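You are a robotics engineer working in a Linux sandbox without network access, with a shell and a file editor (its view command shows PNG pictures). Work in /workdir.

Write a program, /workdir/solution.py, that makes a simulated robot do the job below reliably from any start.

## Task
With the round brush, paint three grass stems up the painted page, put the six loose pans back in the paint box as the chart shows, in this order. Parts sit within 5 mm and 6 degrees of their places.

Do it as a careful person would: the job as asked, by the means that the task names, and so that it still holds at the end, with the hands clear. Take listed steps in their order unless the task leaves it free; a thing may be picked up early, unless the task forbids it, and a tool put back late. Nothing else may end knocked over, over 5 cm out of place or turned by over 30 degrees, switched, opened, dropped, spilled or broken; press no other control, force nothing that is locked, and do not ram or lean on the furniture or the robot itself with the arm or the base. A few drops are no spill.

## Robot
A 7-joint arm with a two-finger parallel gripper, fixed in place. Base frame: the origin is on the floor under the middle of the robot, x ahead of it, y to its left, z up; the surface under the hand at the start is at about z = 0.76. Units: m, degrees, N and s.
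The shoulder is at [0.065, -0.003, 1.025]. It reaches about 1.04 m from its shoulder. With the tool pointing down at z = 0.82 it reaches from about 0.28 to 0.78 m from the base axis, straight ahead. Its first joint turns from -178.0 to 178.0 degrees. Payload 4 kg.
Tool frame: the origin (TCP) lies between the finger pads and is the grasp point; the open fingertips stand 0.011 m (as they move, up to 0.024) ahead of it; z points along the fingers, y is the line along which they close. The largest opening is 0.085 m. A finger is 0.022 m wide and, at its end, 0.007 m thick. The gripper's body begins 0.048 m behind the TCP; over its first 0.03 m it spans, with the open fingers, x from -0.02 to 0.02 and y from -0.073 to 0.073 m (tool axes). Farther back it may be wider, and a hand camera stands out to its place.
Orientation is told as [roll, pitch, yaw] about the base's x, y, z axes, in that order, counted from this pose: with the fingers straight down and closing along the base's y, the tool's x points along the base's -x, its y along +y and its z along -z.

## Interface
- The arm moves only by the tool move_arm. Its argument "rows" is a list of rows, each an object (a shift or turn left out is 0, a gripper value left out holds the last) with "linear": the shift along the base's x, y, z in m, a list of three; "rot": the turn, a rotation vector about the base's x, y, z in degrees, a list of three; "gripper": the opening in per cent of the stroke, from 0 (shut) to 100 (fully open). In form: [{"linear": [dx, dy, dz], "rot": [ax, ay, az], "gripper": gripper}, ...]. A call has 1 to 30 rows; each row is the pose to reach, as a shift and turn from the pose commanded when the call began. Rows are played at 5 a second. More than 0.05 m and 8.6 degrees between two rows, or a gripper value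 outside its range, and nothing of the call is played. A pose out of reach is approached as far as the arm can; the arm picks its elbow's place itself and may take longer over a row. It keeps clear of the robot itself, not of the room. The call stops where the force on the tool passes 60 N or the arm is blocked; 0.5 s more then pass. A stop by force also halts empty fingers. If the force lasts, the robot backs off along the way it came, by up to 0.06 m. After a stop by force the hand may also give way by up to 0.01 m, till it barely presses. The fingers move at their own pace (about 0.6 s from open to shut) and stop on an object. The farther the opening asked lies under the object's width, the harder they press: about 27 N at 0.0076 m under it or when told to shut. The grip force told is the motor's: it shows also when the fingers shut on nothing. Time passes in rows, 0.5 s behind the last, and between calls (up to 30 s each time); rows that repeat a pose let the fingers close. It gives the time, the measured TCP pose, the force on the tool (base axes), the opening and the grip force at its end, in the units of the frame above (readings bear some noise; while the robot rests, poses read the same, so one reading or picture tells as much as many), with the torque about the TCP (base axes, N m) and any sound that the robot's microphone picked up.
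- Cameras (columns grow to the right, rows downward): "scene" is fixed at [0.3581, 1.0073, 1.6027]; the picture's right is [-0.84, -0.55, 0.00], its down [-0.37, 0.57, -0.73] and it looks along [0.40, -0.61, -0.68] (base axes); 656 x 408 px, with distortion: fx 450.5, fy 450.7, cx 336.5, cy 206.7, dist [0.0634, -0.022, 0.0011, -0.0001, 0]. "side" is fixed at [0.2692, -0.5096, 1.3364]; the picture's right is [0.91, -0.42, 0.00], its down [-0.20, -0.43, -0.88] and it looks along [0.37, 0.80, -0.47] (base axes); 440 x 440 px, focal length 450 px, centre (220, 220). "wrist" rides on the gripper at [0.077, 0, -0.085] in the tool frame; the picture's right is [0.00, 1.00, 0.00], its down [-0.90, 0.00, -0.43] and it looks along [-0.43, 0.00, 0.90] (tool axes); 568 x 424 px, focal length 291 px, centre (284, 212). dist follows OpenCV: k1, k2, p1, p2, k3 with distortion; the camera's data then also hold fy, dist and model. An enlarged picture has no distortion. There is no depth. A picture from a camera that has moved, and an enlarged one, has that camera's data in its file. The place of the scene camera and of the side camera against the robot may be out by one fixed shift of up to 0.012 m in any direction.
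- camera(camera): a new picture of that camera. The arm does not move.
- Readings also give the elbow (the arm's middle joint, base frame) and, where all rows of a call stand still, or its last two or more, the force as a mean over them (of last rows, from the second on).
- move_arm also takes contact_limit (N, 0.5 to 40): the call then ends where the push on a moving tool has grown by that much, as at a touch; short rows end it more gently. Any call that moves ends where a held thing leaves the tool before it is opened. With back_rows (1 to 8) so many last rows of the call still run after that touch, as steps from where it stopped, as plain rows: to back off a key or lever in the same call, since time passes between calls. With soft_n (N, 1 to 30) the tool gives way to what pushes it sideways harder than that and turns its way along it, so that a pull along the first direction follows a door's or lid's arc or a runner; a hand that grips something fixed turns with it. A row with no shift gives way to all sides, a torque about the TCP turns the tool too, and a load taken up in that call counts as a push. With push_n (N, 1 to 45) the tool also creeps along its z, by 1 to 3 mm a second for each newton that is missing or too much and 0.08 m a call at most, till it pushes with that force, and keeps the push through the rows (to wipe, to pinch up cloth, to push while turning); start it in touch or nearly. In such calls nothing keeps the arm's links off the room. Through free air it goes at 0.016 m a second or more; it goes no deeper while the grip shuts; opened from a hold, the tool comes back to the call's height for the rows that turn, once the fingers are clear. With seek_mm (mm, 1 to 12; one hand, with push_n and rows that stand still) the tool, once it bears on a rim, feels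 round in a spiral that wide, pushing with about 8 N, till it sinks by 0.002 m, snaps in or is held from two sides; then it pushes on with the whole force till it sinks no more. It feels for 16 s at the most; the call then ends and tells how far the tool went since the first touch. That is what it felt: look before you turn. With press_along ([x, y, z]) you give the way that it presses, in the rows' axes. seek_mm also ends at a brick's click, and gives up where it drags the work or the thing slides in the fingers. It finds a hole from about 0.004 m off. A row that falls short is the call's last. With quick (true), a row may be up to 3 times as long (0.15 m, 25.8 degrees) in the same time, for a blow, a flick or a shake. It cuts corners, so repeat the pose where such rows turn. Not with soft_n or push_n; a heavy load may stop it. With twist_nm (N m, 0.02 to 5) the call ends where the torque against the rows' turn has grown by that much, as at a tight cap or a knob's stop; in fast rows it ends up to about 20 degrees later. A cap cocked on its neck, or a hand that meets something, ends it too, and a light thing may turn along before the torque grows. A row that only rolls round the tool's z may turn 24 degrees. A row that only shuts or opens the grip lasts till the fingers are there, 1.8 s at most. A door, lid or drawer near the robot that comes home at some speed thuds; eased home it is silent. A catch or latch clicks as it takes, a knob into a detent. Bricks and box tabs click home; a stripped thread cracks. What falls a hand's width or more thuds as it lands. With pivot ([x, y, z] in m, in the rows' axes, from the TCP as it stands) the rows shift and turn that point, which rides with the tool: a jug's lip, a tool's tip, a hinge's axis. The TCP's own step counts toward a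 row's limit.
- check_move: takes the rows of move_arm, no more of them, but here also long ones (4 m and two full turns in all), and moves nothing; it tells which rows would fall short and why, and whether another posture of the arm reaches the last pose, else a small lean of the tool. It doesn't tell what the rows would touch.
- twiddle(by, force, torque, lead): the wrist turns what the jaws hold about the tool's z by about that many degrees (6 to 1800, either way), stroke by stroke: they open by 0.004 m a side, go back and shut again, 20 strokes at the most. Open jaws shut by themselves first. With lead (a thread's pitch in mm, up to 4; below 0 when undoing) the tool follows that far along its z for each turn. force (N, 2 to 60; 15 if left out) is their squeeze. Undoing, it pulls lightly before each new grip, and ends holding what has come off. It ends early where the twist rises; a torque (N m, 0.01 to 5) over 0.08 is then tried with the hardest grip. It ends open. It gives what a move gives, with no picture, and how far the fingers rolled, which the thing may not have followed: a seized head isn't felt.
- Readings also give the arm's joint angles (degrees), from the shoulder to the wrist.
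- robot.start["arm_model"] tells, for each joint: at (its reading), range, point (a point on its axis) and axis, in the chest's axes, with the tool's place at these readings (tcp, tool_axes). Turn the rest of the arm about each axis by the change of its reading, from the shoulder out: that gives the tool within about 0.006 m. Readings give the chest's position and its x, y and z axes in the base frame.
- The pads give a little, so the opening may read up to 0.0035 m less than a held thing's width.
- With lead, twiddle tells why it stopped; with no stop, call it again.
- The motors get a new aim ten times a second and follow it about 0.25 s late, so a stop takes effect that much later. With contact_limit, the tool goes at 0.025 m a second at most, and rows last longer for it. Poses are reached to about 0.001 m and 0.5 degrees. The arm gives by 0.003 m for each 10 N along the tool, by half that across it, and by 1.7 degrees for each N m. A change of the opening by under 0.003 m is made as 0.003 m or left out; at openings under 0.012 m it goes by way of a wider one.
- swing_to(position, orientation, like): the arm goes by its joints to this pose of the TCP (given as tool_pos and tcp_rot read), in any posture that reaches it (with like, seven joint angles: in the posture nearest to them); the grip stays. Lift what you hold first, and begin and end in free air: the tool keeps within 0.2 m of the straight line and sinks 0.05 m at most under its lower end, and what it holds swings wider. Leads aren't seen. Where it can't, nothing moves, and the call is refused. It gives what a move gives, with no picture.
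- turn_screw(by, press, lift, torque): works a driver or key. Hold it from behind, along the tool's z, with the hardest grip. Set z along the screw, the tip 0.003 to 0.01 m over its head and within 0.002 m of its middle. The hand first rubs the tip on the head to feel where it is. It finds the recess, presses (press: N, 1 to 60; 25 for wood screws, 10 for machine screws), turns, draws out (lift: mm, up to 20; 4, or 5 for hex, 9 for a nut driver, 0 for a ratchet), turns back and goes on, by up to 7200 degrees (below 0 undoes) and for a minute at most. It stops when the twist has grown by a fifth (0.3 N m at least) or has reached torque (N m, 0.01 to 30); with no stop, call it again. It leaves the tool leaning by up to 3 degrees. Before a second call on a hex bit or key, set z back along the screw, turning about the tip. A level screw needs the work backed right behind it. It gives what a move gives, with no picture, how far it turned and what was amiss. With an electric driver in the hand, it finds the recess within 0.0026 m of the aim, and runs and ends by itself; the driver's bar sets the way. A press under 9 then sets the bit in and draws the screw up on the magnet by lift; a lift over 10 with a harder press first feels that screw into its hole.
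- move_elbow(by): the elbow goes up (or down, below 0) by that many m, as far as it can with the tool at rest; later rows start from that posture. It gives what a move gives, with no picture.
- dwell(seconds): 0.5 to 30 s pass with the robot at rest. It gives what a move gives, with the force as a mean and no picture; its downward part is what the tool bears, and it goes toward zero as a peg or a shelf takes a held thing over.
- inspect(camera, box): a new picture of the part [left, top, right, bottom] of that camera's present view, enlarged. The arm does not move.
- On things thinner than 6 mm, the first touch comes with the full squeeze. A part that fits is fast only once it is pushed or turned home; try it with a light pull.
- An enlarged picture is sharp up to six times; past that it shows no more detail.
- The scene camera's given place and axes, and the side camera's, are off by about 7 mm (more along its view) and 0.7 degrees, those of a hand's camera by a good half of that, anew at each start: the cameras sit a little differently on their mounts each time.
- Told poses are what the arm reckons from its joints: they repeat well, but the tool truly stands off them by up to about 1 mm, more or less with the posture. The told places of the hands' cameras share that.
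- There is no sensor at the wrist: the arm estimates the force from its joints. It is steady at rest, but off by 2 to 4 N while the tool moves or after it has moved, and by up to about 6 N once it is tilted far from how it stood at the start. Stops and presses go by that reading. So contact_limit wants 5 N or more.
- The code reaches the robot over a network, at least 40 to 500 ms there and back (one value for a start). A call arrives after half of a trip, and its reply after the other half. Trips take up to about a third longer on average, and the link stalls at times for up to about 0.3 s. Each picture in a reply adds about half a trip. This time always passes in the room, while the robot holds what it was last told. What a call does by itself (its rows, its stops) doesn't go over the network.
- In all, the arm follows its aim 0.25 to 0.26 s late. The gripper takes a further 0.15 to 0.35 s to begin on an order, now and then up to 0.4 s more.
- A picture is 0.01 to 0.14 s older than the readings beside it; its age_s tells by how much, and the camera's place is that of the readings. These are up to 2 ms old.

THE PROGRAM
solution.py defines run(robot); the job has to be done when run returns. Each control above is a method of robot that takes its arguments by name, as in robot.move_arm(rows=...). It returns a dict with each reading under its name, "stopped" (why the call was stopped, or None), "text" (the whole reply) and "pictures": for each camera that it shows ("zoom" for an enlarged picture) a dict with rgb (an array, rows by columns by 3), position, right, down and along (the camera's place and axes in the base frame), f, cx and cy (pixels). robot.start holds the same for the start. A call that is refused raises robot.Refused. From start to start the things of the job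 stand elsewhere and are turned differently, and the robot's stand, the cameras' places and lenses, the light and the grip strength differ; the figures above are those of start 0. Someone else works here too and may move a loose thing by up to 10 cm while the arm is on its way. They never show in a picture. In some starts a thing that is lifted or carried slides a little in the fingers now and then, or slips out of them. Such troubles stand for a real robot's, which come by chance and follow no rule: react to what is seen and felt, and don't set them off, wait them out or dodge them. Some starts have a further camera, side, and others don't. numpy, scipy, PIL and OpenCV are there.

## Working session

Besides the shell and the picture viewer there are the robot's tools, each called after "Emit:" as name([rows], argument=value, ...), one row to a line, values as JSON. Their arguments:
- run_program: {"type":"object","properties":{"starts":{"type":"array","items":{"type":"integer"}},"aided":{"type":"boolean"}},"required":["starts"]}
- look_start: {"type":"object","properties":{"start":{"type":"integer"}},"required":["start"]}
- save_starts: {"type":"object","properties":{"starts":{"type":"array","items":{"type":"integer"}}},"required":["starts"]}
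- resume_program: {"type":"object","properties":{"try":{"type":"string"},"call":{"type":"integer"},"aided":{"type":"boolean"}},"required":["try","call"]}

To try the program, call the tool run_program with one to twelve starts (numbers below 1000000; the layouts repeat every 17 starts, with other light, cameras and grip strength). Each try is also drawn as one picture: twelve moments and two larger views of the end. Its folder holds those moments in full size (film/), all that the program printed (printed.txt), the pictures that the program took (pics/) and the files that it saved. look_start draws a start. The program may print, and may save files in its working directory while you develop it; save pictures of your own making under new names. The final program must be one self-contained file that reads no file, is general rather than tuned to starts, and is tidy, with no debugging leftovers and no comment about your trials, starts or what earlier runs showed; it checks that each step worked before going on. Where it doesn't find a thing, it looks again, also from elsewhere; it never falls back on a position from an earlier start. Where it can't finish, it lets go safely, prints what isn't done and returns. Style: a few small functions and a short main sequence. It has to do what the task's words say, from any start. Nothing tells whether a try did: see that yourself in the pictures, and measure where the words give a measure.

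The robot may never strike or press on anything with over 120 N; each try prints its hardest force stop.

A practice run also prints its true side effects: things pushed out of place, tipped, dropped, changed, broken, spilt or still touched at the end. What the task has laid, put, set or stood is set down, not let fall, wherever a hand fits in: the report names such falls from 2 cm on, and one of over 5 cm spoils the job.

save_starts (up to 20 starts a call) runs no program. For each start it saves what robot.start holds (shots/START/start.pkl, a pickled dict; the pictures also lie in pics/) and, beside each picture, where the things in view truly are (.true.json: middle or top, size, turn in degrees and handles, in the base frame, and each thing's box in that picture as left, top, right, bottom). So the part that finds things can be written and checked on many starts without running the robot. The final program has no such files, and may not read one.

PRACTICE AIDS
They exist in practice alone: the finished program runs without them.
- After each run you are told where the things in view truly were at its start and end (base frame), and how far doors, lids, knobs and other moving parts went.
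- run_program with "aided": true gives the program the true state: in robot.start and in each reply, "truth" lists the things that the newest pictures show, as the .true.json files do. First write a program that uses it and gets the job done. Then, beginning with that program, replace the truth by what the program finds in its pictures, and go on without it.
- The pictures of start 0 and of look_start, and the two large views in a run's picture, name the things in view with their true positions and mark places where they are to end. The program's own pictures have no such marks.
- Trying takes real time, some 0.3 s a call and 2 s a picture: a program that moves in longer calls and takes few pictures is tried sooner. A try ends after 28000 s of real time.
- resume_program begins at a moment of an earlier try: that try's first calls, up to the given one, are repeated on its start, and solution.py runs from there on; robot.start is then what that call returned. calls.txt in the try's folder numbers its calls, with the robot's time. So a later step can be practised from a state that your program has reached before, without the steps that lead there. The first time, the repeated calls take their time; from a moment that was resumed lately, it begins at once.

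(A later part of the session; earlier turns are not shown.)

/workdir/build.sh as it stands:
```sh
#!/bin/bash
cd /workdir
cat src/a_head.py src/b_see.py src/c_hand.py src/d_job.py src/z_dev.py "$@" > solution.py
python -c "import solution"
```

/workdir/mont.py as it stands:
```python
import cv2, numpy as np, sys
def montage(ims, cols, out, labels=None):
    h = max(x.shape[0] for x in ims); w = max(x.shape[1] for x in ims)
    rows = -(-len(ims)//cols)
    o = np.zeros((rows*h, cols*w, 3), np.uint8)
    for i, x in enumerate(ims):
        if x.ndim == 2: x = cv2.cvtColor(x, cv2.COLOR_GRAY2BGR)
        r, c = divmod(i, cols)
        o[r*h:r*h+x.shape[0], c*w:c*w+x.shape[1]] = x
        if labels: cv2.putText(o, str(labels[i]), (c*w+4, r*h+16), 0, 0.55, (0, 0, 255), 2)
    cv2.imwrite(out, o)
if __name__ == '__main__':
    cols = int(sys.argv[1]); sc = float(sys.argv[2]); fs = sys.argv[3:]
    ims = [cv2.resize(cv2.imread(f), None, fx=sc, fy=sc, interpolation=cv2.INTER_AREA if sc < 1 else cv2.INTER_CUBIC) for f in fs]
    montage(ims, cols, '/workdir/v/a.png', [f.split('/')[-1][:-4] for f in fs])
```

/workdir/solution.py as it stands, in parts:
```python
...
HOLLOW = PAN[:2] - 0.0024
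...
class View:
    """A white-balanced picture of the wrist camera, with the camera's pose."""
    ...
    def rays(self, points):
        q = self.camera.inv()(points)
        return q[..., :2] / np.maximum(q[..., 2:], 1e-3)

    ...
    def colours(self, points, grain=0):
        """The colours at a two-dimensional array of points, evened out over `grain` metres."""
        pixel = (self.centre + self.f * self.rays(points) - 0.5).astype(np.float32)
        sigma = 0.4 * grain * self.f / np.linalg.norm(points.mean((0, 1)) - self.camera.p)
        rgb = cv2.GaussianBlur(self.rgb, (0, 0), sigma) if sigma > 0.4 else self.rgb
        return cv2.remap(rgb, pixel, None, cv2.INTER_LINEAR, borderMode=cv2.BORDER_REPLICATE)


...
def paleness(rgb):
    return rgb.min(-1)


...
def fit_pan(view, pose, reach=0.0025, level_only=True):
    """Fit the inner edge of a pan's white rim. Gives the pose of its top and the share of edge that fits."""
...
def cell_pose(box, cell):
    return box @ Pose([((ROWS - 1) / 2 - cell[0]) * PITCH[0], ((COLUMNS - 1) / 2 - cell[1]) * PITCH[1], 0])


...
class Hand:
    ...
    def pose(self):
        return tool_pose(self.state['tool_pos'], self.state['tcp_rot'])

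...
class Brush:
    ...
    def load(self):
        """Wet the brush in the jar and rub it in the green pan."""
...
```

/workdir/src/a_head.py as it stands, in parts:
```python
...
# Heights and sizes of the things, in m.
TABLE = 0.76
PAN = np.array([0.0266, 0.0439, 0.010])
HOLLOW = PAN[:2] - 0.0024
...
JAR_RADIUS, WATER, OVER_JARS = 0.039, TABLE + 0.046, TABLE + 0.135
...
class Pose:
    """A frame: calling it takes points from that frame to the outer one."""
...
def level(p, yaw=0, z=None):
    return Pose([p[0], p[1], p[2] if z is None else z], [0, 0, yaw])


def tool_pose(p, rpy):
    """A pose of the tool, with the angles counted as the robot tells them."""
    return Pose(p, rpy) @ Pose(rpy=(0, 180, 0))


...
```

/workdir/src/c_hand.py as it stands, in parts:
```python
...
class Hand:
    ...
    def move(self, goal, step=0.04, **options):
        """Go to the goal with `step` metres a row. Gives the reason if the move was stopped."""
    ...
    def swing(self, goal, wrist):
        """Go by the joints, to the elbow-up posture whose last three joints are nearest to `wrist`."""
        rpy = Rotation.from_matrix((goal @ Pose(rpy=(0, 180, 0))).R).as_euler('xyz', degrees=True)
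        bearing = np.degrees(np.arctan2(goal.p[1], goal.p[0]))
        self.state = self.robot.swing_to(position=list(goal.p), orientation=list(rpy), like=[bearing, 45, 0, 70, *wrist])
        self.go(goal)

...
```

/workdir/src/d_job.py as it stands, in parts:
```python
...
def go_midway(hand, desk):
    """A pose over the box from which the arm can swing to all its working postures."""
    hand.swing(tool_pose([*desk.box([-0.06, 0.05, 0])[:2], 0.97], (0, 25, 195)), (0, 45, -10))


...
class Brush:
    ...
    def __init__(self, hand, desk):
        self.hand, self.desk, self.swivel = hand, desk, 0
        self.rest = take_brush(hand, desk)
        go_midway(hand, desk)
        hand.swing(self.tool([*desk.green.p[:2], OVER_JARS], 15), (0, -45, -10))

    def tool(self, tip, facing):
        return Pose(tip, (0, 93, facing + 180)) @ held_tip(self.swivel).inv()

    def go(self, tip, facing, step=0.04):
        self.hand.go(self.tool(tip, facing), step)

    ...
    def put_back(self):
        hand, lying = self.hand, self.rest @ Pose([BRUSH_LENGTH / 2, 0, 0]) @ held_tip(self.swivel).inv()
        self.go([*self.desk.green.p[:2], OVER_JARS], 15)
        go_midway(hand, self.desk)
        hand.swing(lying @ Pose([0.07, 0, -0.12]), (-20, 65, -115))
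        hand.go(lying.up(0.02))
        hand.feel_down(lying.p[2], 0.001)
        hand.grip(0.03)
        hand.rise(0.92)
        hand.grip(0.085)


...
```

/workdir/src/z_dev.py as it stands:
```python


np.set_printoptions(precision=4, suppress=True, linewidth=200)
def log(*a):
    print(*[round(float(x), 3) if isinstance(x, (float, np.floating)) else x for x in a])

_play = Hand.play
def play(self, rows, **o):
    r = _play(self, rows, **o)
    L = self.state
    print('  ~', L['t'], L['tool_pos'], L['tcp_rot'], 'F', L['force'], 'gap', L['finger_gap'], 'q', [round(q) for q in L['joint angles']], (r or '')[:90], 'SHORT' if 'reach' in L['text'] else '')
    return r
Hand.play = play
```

```bash
cd /workdir && cat lib.py | head -120; sed -n 1,80p ex9.py; tail -60 runs/009_start0/printed.txt | cut -c1-220 | head -40
```

```text
import numpy as np, cv2, pickle
from scipy.spatial.transform import Rotation as Rot
R0 = np.diag([-1., 1., -1.])
def rot_of(rpy): return Rot.from_euler('xyz', rpy, degrees=True).as_matrix() @ R0
def rpy_of(R): return Rot.from_matrix(R @ R0.T).as_euler('xyz', degrees=True)
def rv(v): return Rot.from_rotvec(v, degrees=True).as_matrix()
class Arm:
    def __init__(s, robot):
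        s.r = robot; s.last = robot.start; s.out = {}
        s.sync()
    def sync(s):
        s.p = np.array(s.last['tool_pos'], float); s.R = rot_of(s.last['tcp_rot'])
    def go(s, p, R=None, grip=None, step=0.04, hold=0, **kw):
        p = np.array(p, float); R = s.R if R is None else R
        while True:
            d = p - s.p; w = Rot.from_matrix(R @ s.R.T).as_rotvec(degrees=True)
            n = int(max(1, np.ceil(np.linalg.norm(d)/step), np.ceil(np.linalg.norm(w)/8)))
            m = min(n, 30-hold)
            rows = [dict(linear=list(d*(i+1)/n), rot=list(w*(i+1)/n)) for i in range(m)]
            rows += [dict(rows[-1]) for _ in range(hold)]
            if grip is not None:
                for r in rows: r['gripper'] = grip
            s.last = s.r.move_arm(rows=rows, **kw)
            if s.last['stopped'] and 'as far along' in s.last['stopped']:
                k = (np.array(s.last['tool_pos']) - s.p) @ d / (d @ d)
                s.p = s.p + k*d; s.R = rv(w*k) @ s.R; print('touch'); break
            s.p = s.p + d*m/n; s.R = rv(w*m/n) @ s.R
            if s.last['stopped'] or 'out of reach' in s.last['text']:
                print('stopped', s.last['stopped'], [l for l in s.last['text'].split('\n') if 'reach' in l])
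                s.sync(); break
            if m == n: break
        L = s.last
        print('go', np.round(p, 4), np.round(rpy_of(R), 1), '->', L['tool_pos'], L['tcp_rot'], 'F', L['force'], 'gap', L['finger_gap'], L['grip_force'], 'q', L['joint angles'], 't', L['t'])
        return s.last
    def snap(s, name, box=None, cam='wrist'):
        r = s.r.camera(camera=cam) if box is None else s.r.inspect(camera=cam, box=box)
        pic = dict(list(r['pictures'].values())[0]); pic['tool_pos'] = s.last['tool_pos']; pic['tcp_rot'] = s.last['tcp_rot']; pic['gap'] = s.last['finger_gap']; pic['truth'] = r.get('truth')
        s.out[name] = pic
        cv2.imwrite('my_' + name + '.png', pic['rgb'][:, :, ::-1])
        return pic
    def save(s): pickle.dump(s.out, open('out.pkl', 'wb'))
def proj(pic, P):
    d = np.asarray(P, float) - pic['position']
    z = d @ pic['along']
    return np.stack([pic['cx'] + pic['f']*(d @ pic['right'])/z, pic['cy'] + pic['f']*(d @ pic['down'])/z], -1)
def zoombox(pic, P, half):
    u, v = proj(pic, P)
    return [int(max(0, u-half*1.34)), int(max(0, v-half)), int(min(568, u+half*1.34)), int(min(424, v+half))]
def truth(r, name):
    return [t for t in r['truth'] if t['name'] == name][0]
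def run(robot):
    a = Arm(robot); T = 20
    LOW = np.array([-0.011, 0, 0.0218]); CAM = np.array([0.077, 0, -0.085])
    def ax(yaw): return np.array([np.cos(np.radians(yaw)), np.sin(np.radians(yaw)), 0])
    def look(c, h, yaw, t=25):
        R = rot_of([0, t, yaw]); a.go(np.array([c[0], c[1], 0.77+h]) - R @ CAM, R)
    R = rot_of([0, 25, -185])
    a.last = robot.swing_to(position=[0.62, 0.18, 0.93], orientation=[0, 25, 175], like=[15, 40, 0, 70, 0, 50, -20]); a.sync()
    look([0.72, 0.18], 0.22, -185); a.snap('box'); a.snap('boxz', [130, 50, 438, 280])
    look([0.55, 0.18], 0.32, -185); w = a.snap('pans')
    look([0.55, 0.18], 0.32, -120); w = a.snap('pans2')
    slots = {'olive green': (0.7027, 0.2057), 'lemon yellow': (0.6753, 0.2083), 'sky blue': (0.780, 0.152), 'mint green': (0.753, 0.155), 'orange': (0.815, 0.2393), 'scarlet': (0.788, 0.2427)}
    where = {n: truth(robot.start, n + ' paint pan') for n in slots}
    for name, slot in slots.items():
        k = name.split()[0]; t = where[name]
        for _ in range(2):
            R = rot_of([0, T, t['yaw'] - 90]); side = -ax(t['yaw'] - 90)
            def tcp(c, z): return np.array([c[0], c[1], z]) - 0.003*side - R @ LOW
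            a.go(tcp(t['centre'], 0.81), R, grip=66, hold=1)
            w = a.snap(k + '_over'); t2 = truth(w, name + ' paint pan'); print(t2)
            moved = np.hypot(*(np.array(t2['centre']) - t['centre'])[:2]); t = t2
            if moved < 0.003: break
        a.snap(k + '_overz', zoombox(w, t['centre'], 50))
        depth = 0.003 if k in ('orange', 'scarlet') else 0.004
        a.go(tcp(t['centre'], 0.770 - depth), R, step=0.015)
        a.go(a.p, R, grip=40, hold=3)
        a.go(tcp(t['centre'], 0.796 - depth), R, step=0.01)
        w = a.snap(k + '_held', [204, 205, 364, 325]); print(truth(w, name + ' paint pan'))
        R = rot_of([0, T, -185]); side = -ax(-185)
        a.go(tcp([slot[0] - 0.032, slot[1] - 0.003], 0.796 - depth), R, step=0.03)
        w = a.snap(k + '_hover', [154, 110, 414, 305]); tt = truth(w, name + ' paint pan'); print(tt)
        if k in ('orange', 'scarlet'):
            pivot = a.p + R @ LOW
            R = rv(6*ax(-5)) @ R; zl = 0.7775
        else: zl = 0.7737
        a.go(tcp(slot, 0.785), R, step=0.015)
        w = a.snap(k + '_above', [184, 190, 384, 340]); print(truth(w, name + ' paint pan'))
        a.go(tcp(slot, zl), R, step=0.001, contact_limit=5)
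        w = a.snap(k + '_in', [184, 190, 384, 340]); print(truth(w, name + ' paint pan'))
        a.go(a.p, R, grip=58, hold=2)
        a.go(a.p + [0, 0, 0.025], R, step=0.012)
        w = a.snap(k + '_done', [184, 190, 384, 340]); print(truth(w, name + ' paint pan'))
    look([0.72, 0.18], 0.22, -185); a.snap('end', [130, 50, 438, 280])
    a.save()
   tip at [0.636  0.4313 0.768 ] cmd [0.635  0.431  0.7669]
go [0.7793 0.4043 0.8485] [   0.   75. -102.] -> [0.7793, 0.4046, 0.8493] [-1.3, 75.5, -103.4] F [-2.3, -3.9, 2.4] gap 0.0116 26.9 q [20.2, 80.1, 30.8, 48.6, 63.5, -77.9, -60.7] t 139.5
   tip at [0.7847 0.4321 0.768 ] cmd [0.785  0.431  0.7669]
go [0.7793 0.4043 0.8885] [   0.   75. -102.] -> [0.7798, 0.4043, 0.888] [-0.9, 75.3, -103.1] F [0.2, -5.7, 0.1] gap 0.0116 27.2 q [20.6, 76.1, 31.3, 50.5, 65.1, -78.2, -62.9] t 140.9
   tip at [0.7854 0.4315 0.8066] cmd [0.785  0.431  0.8069]
go [0.7764 0.1437 0.9725] [  -0.   73. -165.] -> [0.7773, 0.1433, 0.9726] [-1.3, 73.2, -166.4] F [-1.9, -7.3, 0.1] gap 0.0116 27.0 q [35.8, 48.4, 41.5, 109.6, 21.1, -51.3, -40.7] t 144.2
   tip at [0.8011 0.1502 0.8902] cmd [0.8  0.15 0.89]
go [ 0.9614 -0.1013  0.9775] [  -0.   73. -165.] -> [0.9623, -0.101, 0.9768] [-1.6, 73.2, -166.5] F [2.1, -6.5, 1.2] gap 0.0116 26.7 q [-1.1, 65.2, 37.6, 59.5, 54.3, -48.5, -73.0] t 146.5
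   tip at [ 0.986  -0.0939  0.8944] cmd [ 0.985 -0.095  0.895]
go [ 0.9614 -0.1013  0.8915] [  -0.   73. -165.] -> [0.9617, -0.1019, 0.8908] [-1.5, 73.2, -166.6] F [0.3, -6.6, 0.8] gap 0.0116 25.9 q [-1.6, 72.7, 36.0, 59.8, 45.2, -50.1, -63.5] t 149.1
   tip at [ 0.9855 -0.095   0.8084] cmd [ 0.985 -0.095  0.809]
go [ 0.9614 -0.1013  0.9775] [  -0.   73. -165.] -> [0.9621, -0.1018, 0.9776] [-1.4, 73.2, -166.5] F [0.7, -5.6, -0.7] gap 0.0116 26.7 q [-0.9, 65.1, 38.0, 59.8, 54.0, -48.5, -73.0] t 156.1
   tip at [ 0.9859 -0.0949  0.8952] cmd [ 0.985 -0.095  0.895]
go [0.7764 0.1437 0.9725] [  -0.   73. -165.] -> [0.7762, 0.1437, 0.9733] [-1.4, 73.2, -166.5] F [0.6, -4.4, -0.8] gap 0.0116 27.0 q [35.3, 47.8, 40.5, 109.8, 20.9, -51.1, -39.8] t 158.6
   tip at [0.8    0.1506 0.8909] cmd [0.8  0.15 0.89]
go [0.7604 0.1897 0.9005] [  -0.   73. -165.] -> [0.7609, 0.1898, 0.901] [-1.2, 73.3, -166.3] F [0.3, -7.2, 2.8] gap 0.0116 26.7 q [41.1, 57.8, 39.2, 110.9, 7.9, -56.4, -36.6] t 159.8
   tip at [0.7848 0.1967 0.8187] cmd [0.784 0.196 0.818]
go [0.7604 0.1897 0.8545] [  -0.   73. -165.] -> [0.7612, 0.1899, 0.8545] [-1.3, 73.3, -166.4] F [-0.3, -4.1, 0.7] gap 0.0116 27.0 q [40.0, 64.0, 37.0, 109.6, 4.1, -60.5, -35.6] t 161.0
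   tip at [0.7851 0.1968 0.7722] cmd [0.784 0.196 0.772]
touch
go [0.7604 0.1897 0.8445] [  -0.   73. -165.] -> [0.7616, 0.1899, 0.8497] [-1.1, 73.4, -166.2] F [1.0, -3.7, 1.1] gap 0.0116 26.8 q [40.3, 65.0, 37.6, 109.3, 3.7, -61.1, -36.2] t 166.3
   tip at [0.7857 0.1968 0.7674] cmd [0.784  0.196  0.7672]
go [0.7604 0.1897 0.9005] [  -0.   73. -165.] -> [0.7605, 0.1894, 0.8997] [-1.0, 73.2, -166.1] F [0.3, -5.2, -1.8] gap 0.0116 26.7 q [40.8, 57.7, 38.8, 111.0, 8.0, -56.5, -36.2] t 178.4
   tip at [0.7843 0.1961 0.8173] cmd [0.784 0.196 0.818]
go [0.6293 0.4243 0.9006] [   0.   75. -102.] -> [0.6293, 0.4245, 0.8993] [-0.7, 74.9, -103.1] F [0.6, -5.1, 0.1] gap 0.0116 26.5 q [35.0, 62.6, 34.9, 91.1, 59.1, -85.7, -42.0] t 180.8
   tip at [0.6349 0.4511 0.8177] cmd [0.635 0.451 0.819]
go [0.6293 0.4243 0.8546] [   0.   75. -102.] -> [0.6298, 0.424, 0.8532] [-0.5, 75.4, -102.9] F [-0.8, -4.3, -0.5] gap 0.0116 26.4 q [33.4, 67.9, 32.2, 89.6, 56.7, -86.4, -37.7] t 182.5
   tip at [0.6356 0.4513 0.7718] cmd [0.635 0.451 0.773]
touch
go [0.6293 0.4243 0.8446] [   0.   75. -102.] -> [0.6298, 0.4247, 0.8494] [-0.4, 75.5, -102.8] F [0.6, -3.7, 2.9] gap 0.0116 26.8 q [33.7, 68.6, 32.7, 89.4, 56.0, -86.8, -37.7] t 186.6
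   tip at [0.6357 0.4521 0.7681] cmd [0.635  0.451  0.7678]
go [0.6293 0.4243 0.8484] [   0.   75. -102.] -> [0.6298, 0.4246, 0.8493] [-0.5, 75.5, -102.9] F [0.3, -4.1, 4.0] gap 0.0116 27.0 q [33.7, 68.6, 32.6, 89.4, 56.0, -86.9, -37.7] t 187.5
   tip at [0.6357 0.452  0.768 ] cmd [0.635  0.451  0.7668]
go [0.7793 0.4243 0.8484] [   0.   75. -102.] -> [0.7797, 0.4241, 0.8492] [-0.5, 75.3, -102.7] F [-3.0, -3.0, 5.8] gap 0.0116 26.4 q [22.4, 80.9, 33.4, 47.5, 60.7, -77.1, -62.1] t 193.3
   tip at [0.7854 0.4513 0.7678] cmd [0.785  0.451  0.7668]
go [0.7793 0.4243 0.8884] [   0.   75. -102.] -> [0.7797, 0.424, 0.888] [0.2, 75.1, -102.1] F [1.4, -6.0, -2.3] gap 0.0116 26.2 q [23.0, 76.8, 34.0, 49.4, 62.5, -77.4, -64.3] t 194.6
   tip at [0.7856 0.4508 0.8065] cmd [0.785  0.451  0.8068]
go [0.7604 0.1897 0.9005] [  -0.   73. -165.] -> [0.7615, 0.1903, 0.9003] [-0.6, 73.1, -165.9] F [0.1, -4.7, -0.3] gap 0.0116 26.8 q [40.8, 57.5, 38.5, 110.7, 7.7, -55.8, -35.8] t 197.9
   tip at [0.7852 0.1968 0.8179] cmd [0.784 0.196 0.818]
go [0.7604 0.1897 0.8545] [  -0.   73. -165.] -> [0.7605, 0.19, 0.8543] [-0.7, 73.1, -165.9] F [0.1, -3.8, 0.9] gap 0.0116 26.2 q [40.4, 64.0, 37.4, 109.7, 4.0, -60.2, -35.8] t 199.9
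```

```bash
cd /workdir && python - <<'E'
import re
s=open('src/d_job.py').read()
s=s.replace('''    """A pose over the box from which the arm can swing to all its working postures."""
    hand.swing(tool_pose([*desk.box([-0.06, 0.05, 0])[:2], 0.97], (0, 25, 195)), (0, 45, -10))
''','''    """Go to a pose over the box from which the wrist can bend either way."""
    hand.move(facing_out(desk.box.p, 0.62, 0.97, 20))


def facing_out(towards, reach, z, tilt):
    """A pose of the tool that lies in the arm's own plane."""
    bearing = np.degrees(np.arctan2(towards[1], towards[0] - SHOULDER[0]))
    return level(SHOULDER, bearing, 0) @ tool_pose([reach, 0, z], (0, tilt, 180))
''')
s=s.replace('''        hand.swing(self.tool([*desk.green.p[:2], OVER_JARS], 15), (0, -45, -10))
''','''        hand.move(facing_out(desk.box.p, 0.72, 0.98, 73))
''')
s=s.replace('''        self.go([*self.desk.green.p[:2], OVER_JARS], 15)
        go_midway(hand, self.desk)
        hand.swing(lying @ Pose([0.07, 0, -0.12]), (-20, 65, -115))
''','''        hand.move(facing_out(self.desk.box.p, 0.72, 0.98, 73))
        go_midway(hand, self.desk)
        hand.move(lying @ Pose([0.07, 0, -0.12]))
''')
open('src/d_job.py','w').write(s)
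s=open('src/a_head.py').read()
s=s.replace('TABLE = 0.76\n','TABLE, SHOULDER = 0.76, np.array([0.065, 0, 1.025])\n')
open('src/a_head.py','w').write(s)
E
./build.sh
```

```text
(no output)
```

Emit:
run_program(starts=[0])

```text
start 0: the program crashed; ended at 334 s after 170 calls; force stops 0; side effects: none; picture: runs/014_start0/film.png
truly, at the start (base frame, m): round brush middle [0.621, 0.456, 0.775], turned 92.0 degrees; painted page middle [0.759, 0.466, 0.769], turned to -0.0 degrees (shut 0.0, open 180.0); orange paint pan middle [0.573, 0.05, 0.765], turned 12.0 degrees; scarlet paint pan middle [0.548, 0.296, 0.765], turned -12.0 degrees; olive green paint pan middle [0.566, 0.225, 0.765], turned -17.0 degrees; lemon yellow paint pan middle [0.545, -0.017, 0.765], turned 3.0 degrees; sky blue paint pan middle [0.547, 0.358, 0.765], turned -24.0 degrees; mint green paint pan middle [0.581, 0.135, 0.765], turned -4.0 degrees
truly, at the end (base frame, m): round brush middle [0.623, 0.456, 0.775], turned 91.0 degrees; painted page middle [0.759, 0.466, 0.769], turned to -0.0 degrees (shut 0.0, open 180.0); orange paint pan middle [0.817, 0.239, 0.768], turned -95.0 degrees; scarlet paint pan middle [0.483, 0.317, 0.765], turned -13.0 degrees; olive green paint pan middle [0.566, 0.225, 0.765], turned -17.0 degrees; lemon yellow paint pan middle [0.545, -0.017, 0.765], turned 3.0 degrees; sky blue paint pan middle [0.547, 0.358, 0.765], turned -24.0 degrees; mint green paint pan middle [0.581, 0.135, 0.765], turned -4.0 degrees; crimson paint pan middle [0.653, 0.255, 0.768], turned -95.0 degrees; ochre yellow paint pan middle [0.648, 0.211, 0.768], turned -95.0 degrees; rose madder paint pan middle [0.68, 0.254, 0.768], turned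 -95.0 degrees; forest green paint pan middle [0.644, 0.166, 0.768], turned -95.0 degrees; carmine paint pan middle [0.707, 0.249, 0.768], turned -95.0 degrees; pine green paint pan middle [0.671, 0.163, 0.768], turned -95.0 degrees; white paint pan middle [0.64, 0.122, 0.768], turned -95.0 degrees; vermilion paint pan middle [0.734, 0.249, 0.768], turned -95.0 degrees
truly, parts that move: painted page turns from 0 (shut) to 180 (open) degrees: -0 at the start, -0 to -0 on the way, -0 at the end; sketchbook cover turns from 0 (shut) to 180 (open) degrees: 180 at the start, 180 to 180 on the way, 180 at the end; water mister trigger turns from 0 (shut) to 20 (open) degrees: -0 at the start, -0 to -0 on the way, -0 at the end
2.7] F [0.8, -3.4, 0.1] gap 0.0852 q [8, 42, -31, 102, 12, 28, 38]  
  ~ 306.2 [0.4844, 0.3173, 0.8308] [-0.3, 19.9, -102.9] F [1.4, -4.0, 0.1] gap 0.0564 q [8, 42, -31, 102, 12, 28, 38]  
pan [0.4827 0.3177 0.77  ] 76.926 0.5 3.948
  ~ 308.4 [0.4844, 0.3173, 0.8308] [-0.3, 19.9, -102.9] F [1.4, -4.0, 0.3] gap 0.0852 q [8, 41, -31, 102, 12, 28, 38]  
  ~ 309.7 [0.4844, 0.3165, 0.8798] [-0.1, 19.9, -102.8] F [-0.4, -1.7, -1.8] gap 0.0852 q [6, 37, -34, 100, 10, 35, 38]  
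  ~ 312.3 [0.4672, 0.3185, 0.9784] [0.1, -0.1, 179.8] F [1.1, -1.1, -0.1] gap 0.0852 q [35, 32, -5, 76, 3, 72, -40]  
  ~ 315.4 [0.484, 0.3165, 0.8305] [0.3, 20.1, -102.5] F [-0.1, -3.3, 1.9] gap 0.0852 q [7, 42, -32, 103, 14, 27, 36]  
  ~ 317.0 [0.484, 0.3162, 0.8306] [0.3, 20.1, -102.6] F [-0.3, -2.4, 1.7] gap 0.0564 q [7, 42, -32, 103, 14, 27, 36]  
pan [0.4829 0.3178 0.77  ] 76.954 0.5 4.085
  ~ 319.0 [0.484, 0.3162, 0.8306] [0.3, 20.1, -102.6] F [-0.2, -2.4, 1.5] gap 0.0852 q [7, 42, -32, 103, 14, 27, 36]  
  ~ 320.2 [0.4841, 0.3159, 0.8802] [0.4, 20.1, -102.6] F [0.3, -3.3, -2.0] gap 0.0852 q [5, 37, -35, 100, 12, 34, 37]  
  ~ 322.9 [0.467, 0.3186, 0.9784] [-0.5, 0.2, 179.8] F [0.0, -3.7, 0.2] gap 0.0852 q [34, 31, -7, 77, 3, 71, -41]  
  ~ 326.0 [0.4843, 0.3174, 0.8301] [0.3, 20.1, -102.8] F [-1.9, -4.6, 3.1] gap 0.0852 q [6, 42, -33, 102, 16, 27, 34]  
  ~ 327.9 [0.4842, 0.3171, 0.83] [0.2, 20.0, -102.9] F [-2.1, -5.1, 2.2] gap 0.0564 q [6, 42, -33, 103, 16, 27, 34]  
pan [0.4826 0.3177 0.77  ] 76.957 0.5 4.064
  ~ 329.9 [0.4842, 0.3171, 0.83] [0.2, 20.0, -102.9] F [-2.1, -5.0, 2.3] gap 0.0852 q [6, 42, -33, 102, 16, 27, 34]  
  ~ 331.1 [0.4849, 0.3168, 0.8812] [0.3, 20.0, -102.9] F [-0.6, -2.6, -1.2] gap 0.0852 q [4, 37, -36, 100, 13, 35, 35]  
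  ~ 333.8 [0.4664, 0.318, 0.978] [0.0, -0.3, -179.8] F [-0.2, -3.1, -1.9] gap 0.0852 q [33, 32, -8, 77, 4, 72, -41]  
Traceback (most recent call last):
  File "solution.py", line 759, in run
    put_pans_back(hand, desk)
    ~~~~~~~~~~~~~^^^^^^^^^^^^
  File "solution.py", line 751, in put_pans_back
    take_pan(hand, desk, pan, colour)
    ~~~~~~~~^^^^^^^^^^^^^^^^^^^^^^^^^
  File "solution.py", line 702, in take_pan
    raise Trouble('a loose pan could not be picked up')
<run_path>.Trouble: a loose pan could not be picked up
```

View /workdir/runs/014_start0/film.png

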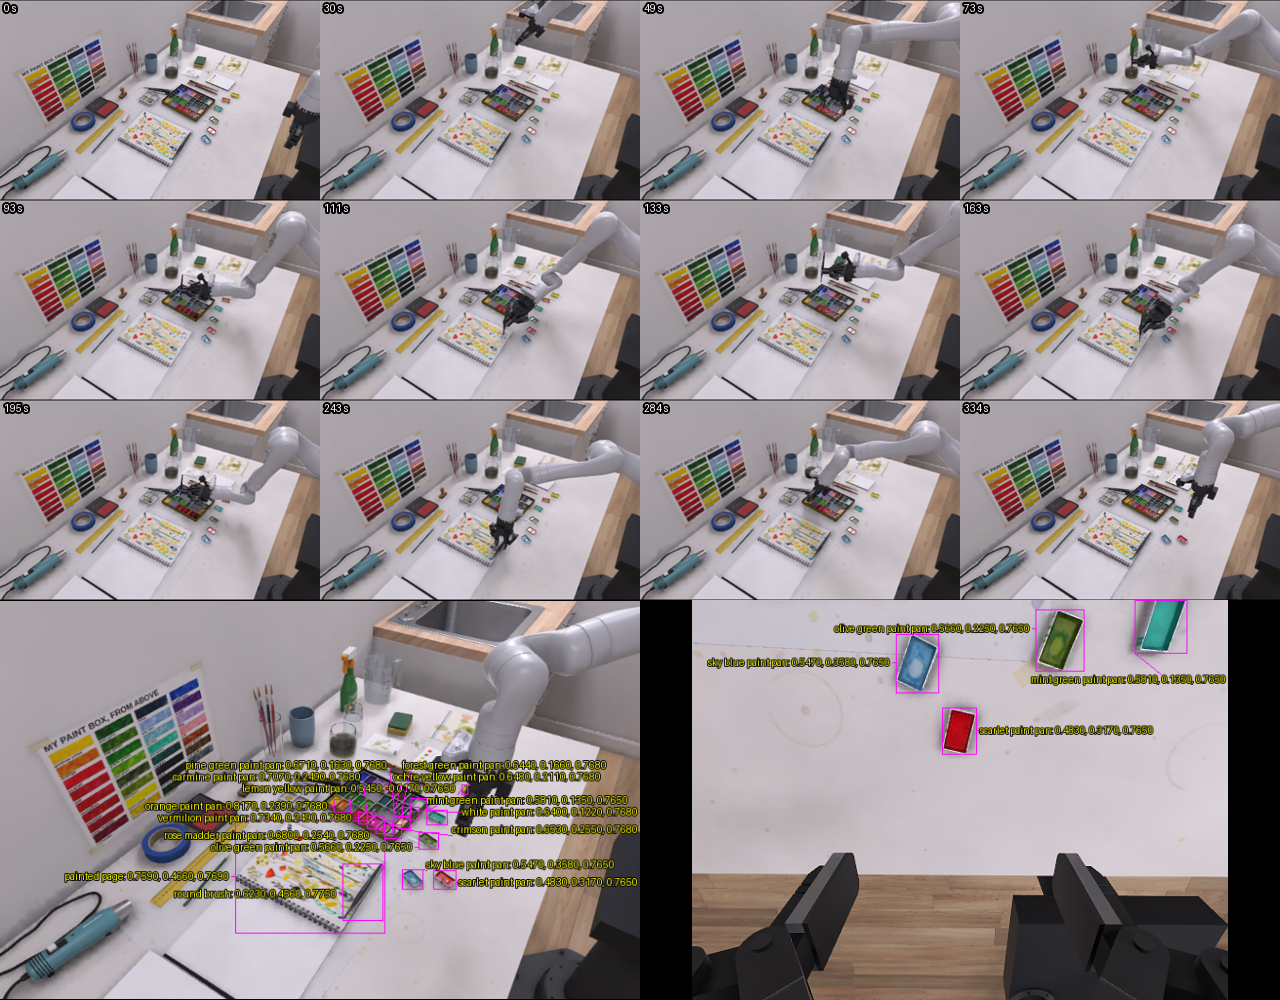

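```bash
cd /workdir && grep -v '^  ~' runs/014_start0/printed.txt | cut -c1-200 | head -80; ls runs/014_start0/pics | head -80; ls runs/014_start0/film
```

```text
paint box 0 [0.7421 0.1795 0.773 ] -6.0 0.82
mount [ 1.12 -1.66  1.21 -0.13  0.01  0.17 -0.09 -0.65  0.3 ] 68 [0.2777 0.8522 0.    ]
floor [0.07 0.07 0.08 0.08 0.1  0.12 0.3  0.32 0.37] [(3, 2), (5, 1), (2, 2), (6, 1), (2, 0), (1, 0), (7, 3), (2, 3), (1, 2)]
box [0.7419 0.1788 0.773 ] -5.702 green [0.7848 0.1972 0.773 ]
painted page 0 [0.7687 0.4354 0.769 ] 6.0 0.633
water jar 0 [0.954 0.014 0.806] 0.0 0.77
jar [0.957 0.014 0.806] 0.892
chart 0.98
page [0.7602 0.4651 0.769 ] 2.0 0.736
page [0.7602 0.4651 0.769 ] 2.0 0.739
brush [0.6213 0.4583 0.775 ] 92.0 0.912
   [(array([0.6214, 0.4576, 0.775 ]), np.float64(91.5), np.float32(0.9015133)), (array([0.6208, 0.4506, 0.775 ]), np.float64(-88.50000000000001), np.float32(0.8530935))]
brush again [0.6221 0.4569 0.775 ] 91.5 0.889
swivel 0.0
touch -0.0
touch 0.0
stem 0.88
swivel 3.0
touch -0.0
touch -0.0
stem 0.672
swivel 5.75
touch -0.001
touch -0.0
stem 0.68
[[129.   3.  70.  18. 160.  55.]
 [145.  19.  87.   8. 144.  71.]
 [ 32. 158.  90. 177.  41. 115.]
 [ 12. 115.  47. 133.  84.  73.]
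 [ 73.  54.  15.  72. 145.  29.]
 [ 86.  41.  29.  59. 159.  17.]]
cell (np.int64(1), np.int64(0))
pan [0.5727 0.0501 0.77  ] 101.753 0.536 9.2
pan [0.5729 0.0502 0.77  ] 101.702 0.607 9.118
held [ 2.14  0.9  -2.02] [-0.5  4.3  0.1] 0.821
     [-1  0] [26.7 -0. ] -5.4 0.5
     [-1  1] [ 26.9 -44.3] -5.7 0.5
     [0 1] [  0.2 -45.2] -5.4 0.43
     [1 1] [-26.5 -44.2] -5.4 0.93
in False [ 0.8792 -0.0083 10.8665]
seated [1.6 0.4 0.3] 5.1 1.6 0.857
cell (np.int64(2), np.int64(0))
pan [0.5466 0.2941 0.77  ] 77.401 0.003 50.573
pan [0.4827 0.3177 0.77  ] 76.926 0.5 3.948
pan [0.4829 0.3178 0.77  ] 76.954 0.5 4.085
pan [0.4826 0.3177 0.77  ] 76.957 0.5 4.064
Traceback (most recent call last):
  File "solution.py", line 759, in run
    put_pans_back(hand, desk)
    ~~~~~~~~~~~~~^^^^^^^^^^^^
  File "solution.py", line 751, in put_pans_back
    take_pan(hand, desk, pan, colour)
    ~~~~~~~~^^^^^^^^^^^^^^^^^^^^^^^^^
  File "solution.py", line 702, in take_pan
    raise Trouble('a loose pan could not be picked up')
<run_path>.Trouble: a loose pan could not be picked up
000_scene.json
000_scene.png
000_side.json
000_side.png
000_wrist.json
000_wrist.png
005_wrist.json
005_wrist.png
007_zoom.json
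007_zoom.png
010_zoom.json
010_zoom.png
012_zoom.json
012_zoom.png
015_wrist.json
015_wrist.png
017_wrist.json
017_wrist.png
020_wrist.json
020_wrist.png
022_wrist.json
022_wrist.png
024_wrist.json
024_wrist.png
025_zoom.json
025_zoom.png
031_wrist.json
031_wrist.png
044_zoom.json
044_zoom.png
062_zoom.json
062_zoom.png
073_zoom.json
073_zoom.png
076_zoom.json
076_zoom.png
093_zoom.json
093_zoom.png
103_zoom.json
103_zoom.png
106_zoom.json
106_zoom.png
122_zoom.json
122_zoom.png
131_zoom.json
131_zoom.png
144_wrist.json
144_wrist.png
148_zoom.json
148_zoom.png
152_wrist.json
152_wrist.png
156_zoom.json
156_zoom.png
162_zoom.json
162_zoom.png
163_zoom.json
163_zoom.png
174_zoom.json
174_zoom.png
177_zoom.json
177_zoom.png
182_wrist.json
182_wrist.png
185_zoom.json
185_zoom.png
189_wrist.json
189_wrist.png
192_zoom.json
192_zoom.png
197_wrist.json
197_wrist.png
200_zoom.json
200_zoom.png
204_wrist.json
204_wrist.png
00_0s.png
01_30s.png
02_49s.png
03_73s.png
04_93s.png
05_111s.png
06_133s.png
07_163s.png
08_195s.png
09_243s.png
10_284s.png
11_334s.png
```

```bash
cd /workdir && P=runs/014_start0/pics; python mont.py 3 0.75 $P/044_zoom.png $P/076_zoom.png $P/106_zoom.png $P/062_zoom.png $P/073_zoom.png $P/131_zoom.png $P/152_wrist.png $P/156_zoom.png $P/162_zoom.png $P/163_zoom.png $P/174_zoom.png $P/185_zoom.png; cat $P/185_zoom.json
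```

```text
{"position": [0.4954, 0.3589, 0.9352], "right": [0.975, -0.2224, -0.0037], "down": [-0.2209, -0.9703, 0.0984], "along": [-0.0255, -0.0952, -0.9951], "f": 1342.8, "cx": 286.3, "cy": -4.6, "age_s": 0.024}
```

View /workdir/v/a.png

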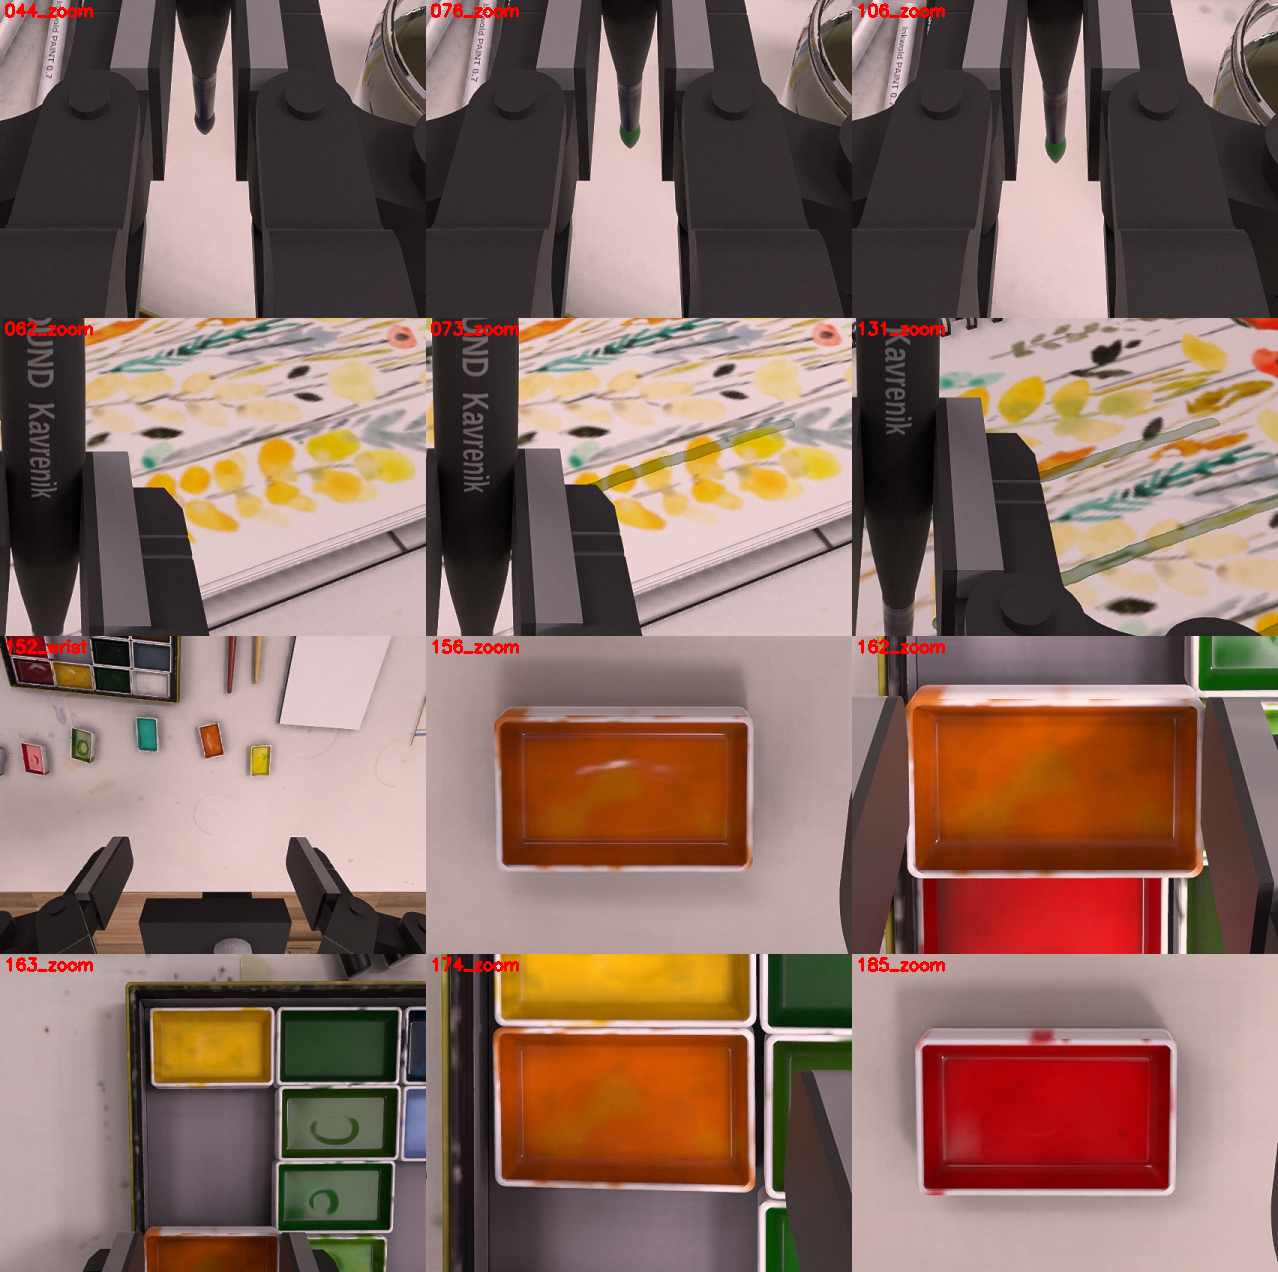

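```bash
cd /workdir && cat > off.py <<'E'
import json, re, cv2, numpy as np, glob
from solution import *
def mount_of(run):
    for l in open(f'runs/{run}/printed.txt'):
        if l.startswith('mount'):
            x = np.array([float(v) for v in re.findall(r'-?\d+\.?\d*', l.split(']')[0])]); return Pose(x[:3]/1000, x[3:6])
def pic(run, n):
    f = glob.glob(f'runs/{run}/pics/{n:03d}_[zw]*.png')[0]
    p = json.load(open(f[:-3]+'json')); p['rgb'] = cv2.imread(f)[:, :, ::-1].copy(); return p
def view(run, n, gap=0.085, mount=None):
    return View(pic(run, n), mount or mount_of(run), gap)
def px(v, P): return v.centre + v.f*v.rays(np.asarray(P))
def draw(v, poses, size=HOLLOW, col=(255,0,255)):
    im = np.ascontiguousarray(np.clip(v.rgb*230,0,255).astype(np.uint8)[:,:,::-1])
    for p in poses:
        c = px(v, p(np.array([[1,1,0],[1,-1,0],[-1,-1,0],[-1,1,0]])*np.append(size/2,0)))-0.5
        cv2.polylines(im, [np.round(c*16).astype(np.int32)], True, col, 1, cv2.LINE_AA, 4)
    return im
def profile(v, pose):
    """position of edges on each side, mm from the middle"""
    out=[]
    for n in ([1,0,0],[-1,0,0],[0,1,0],[0,-1,0]):
        n=np.array(n); t=abs(n[[1,0,2]]); half=(HOLLOW/2)@abs(n[:2]); oth=(HOLLOW/2)@t[:2]
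        d=np.arange(half-0.003,half+0.003,0.00002)
        pts=pose(np.linspace(-.7,.7,20)[:,None,None]*oth*t+d[None,:,None]*n)
        pr=np.median(paleness(v.colours(pts)),0); s=gaussian_filter1d(pr,8,order=1)
        out.append((round(d[s.argmax()]*1000,2), round(d[s.argmin()]*1000,2)))
    return out
E
cat > t9.py <<'E'
from off import *
r='014_start0'
for n,p in ((156,level((0.5727,0.0501,.77),101.7)),(185,level((0.4827,0.3177,.77),76.9)),(192,level((0.4827,0.3177,.77),76.9))):
    v=view(r,n); q,s=fit_pan(v,p,0.004); print(q.p,q.yaw,s,profile(v,q), v.camera.p)
v=view(r,163); box=level((0.7419,0.1788,0.773),-5.7)
for c in (0,0),(0,1),(1,1),(2,1):
    q,s=fit_pan(v,cell_pose(box,c)); print(c,q.p,q.yaw,s,profile(v,q))
E
python t9.py; sed -n 1,40p t7.py
```

```text
[0.5729 0.0502 0.77  ] 101.72235380844725 0.60714287 [(np.float64(12.24), np.float64(14.9)), (np.float64(12.22), np.float64(13.32)), (np.float64(20.35), np.float64(21.37)), (np.float64(20.73), np.float64(21.75))] [0.5674 0.0925 0.9335]
[0.4832 0.3176 0.77  ] 76.94104996239854 0.5 [(np.float64(12.22), np.float64(10.26)), (np.float64(12.18), np.float64(13.32)), (np.float64(20.75), np.float64(21.87)), (np.float64(20.27), np.float64(21.35))] [0.4968 0.3601 0.9338]
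[0.4833 0.3177 0.77  ] 76.96956008542847 0.5 [(np.float64(12.22), np.float64(10.26)), (np.float64(12.18), np.float64(13.34)), (np.float64(20.75), np.float64(21.85)), (np.float64(20.29), np.float64(21.35))] [0.4953 0.3591 0.9339]
(0, 0) [0.8426 0.2369 0.773 ] -5.4467405208291355 0.5 [(np.float64(12.56), np.float64(13.64)), (np.float64(11.96), np.float64(13.04)), (np.float64(20.55), np.float64(21.59)), (np.float64(20.53), np.float64(21.53))]
(0, 1) [0.8386 0.1925 0.773 ] -5.653672194929465 0.5 [(np.float64(12.22), np.float64(13.3)), (np.float64(12.22), np.float64(14.5)), (np.float64(20.79), np.float64(22.07)), (np.float64(20.15), np.float64(21.33))]
(1, 1) [0.812  0.1943 0.773 ] -5.415614420134016 0.46428573 [(np.float64(12.2), np.float64(14.52)), (np.float64(12.2), np.float64(14.42)), (np.float64(20.77), np.float64(18.93)), (np.float64(20.17), np.float64(23.17))]
(2, 1) [0.7855 0.1979 0.773 ] -5.418483086678802 0.92857146 [(np.float64(12.22), np.float64(14.44)), (np.float64(12.2), np.float64(13.3)), (np.float64(20.67), np.float64(21.39)), (np.float64(20.65), np.float64(21.39))]
from kin import *
exec(open('src/a_head.py').read())
def path(q0, q1):
    P = np.array([fk(q0 + (q1-q0)*t)[0] for t in np.linspace(0, 1, 41)])
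    d = (P[-1]-P[0]); k = np.clip((P-P[0])@d/(d@d), 0, 1)
    return round(np.linalg.norm(P-P[0]-k[:, None]*d, axis=1).max(), 3), round(min(P[0, 2], P[-1, 2]) - P[:, 2].min(), 3)
q0 = np.array([36, 59, 14, 38, -30, 76, -113.])
for bx in ((0.742, 0.178), (0.642, 0.128), (0.742, 0.078), (0.692, 0.278)):
    T = Pose([*bx, OVER_JARS], (0, 93, 195)) @ held_tip(0).inv()
    q1, e = ik(T.p, T.R, np.array([15, 45, 0, 100, 0, -45, -10.])); print(bx, q1.round(), path(q0, q1))
    for z in (0.95, 1.0):
      for pitch in (0, 20, 30):
        V = tool_pose([bx[0]-0.06, bx[1]+0.05, z], (0, pitch, 195)); qv, e = ik(V.p, V.R, np.array([15, 45, 0, 70, 0, 60, -10.]))
        print('   ', z, pitch, qv.round(), round(e, 1), path(qv, q1), path(q0, qv))
```

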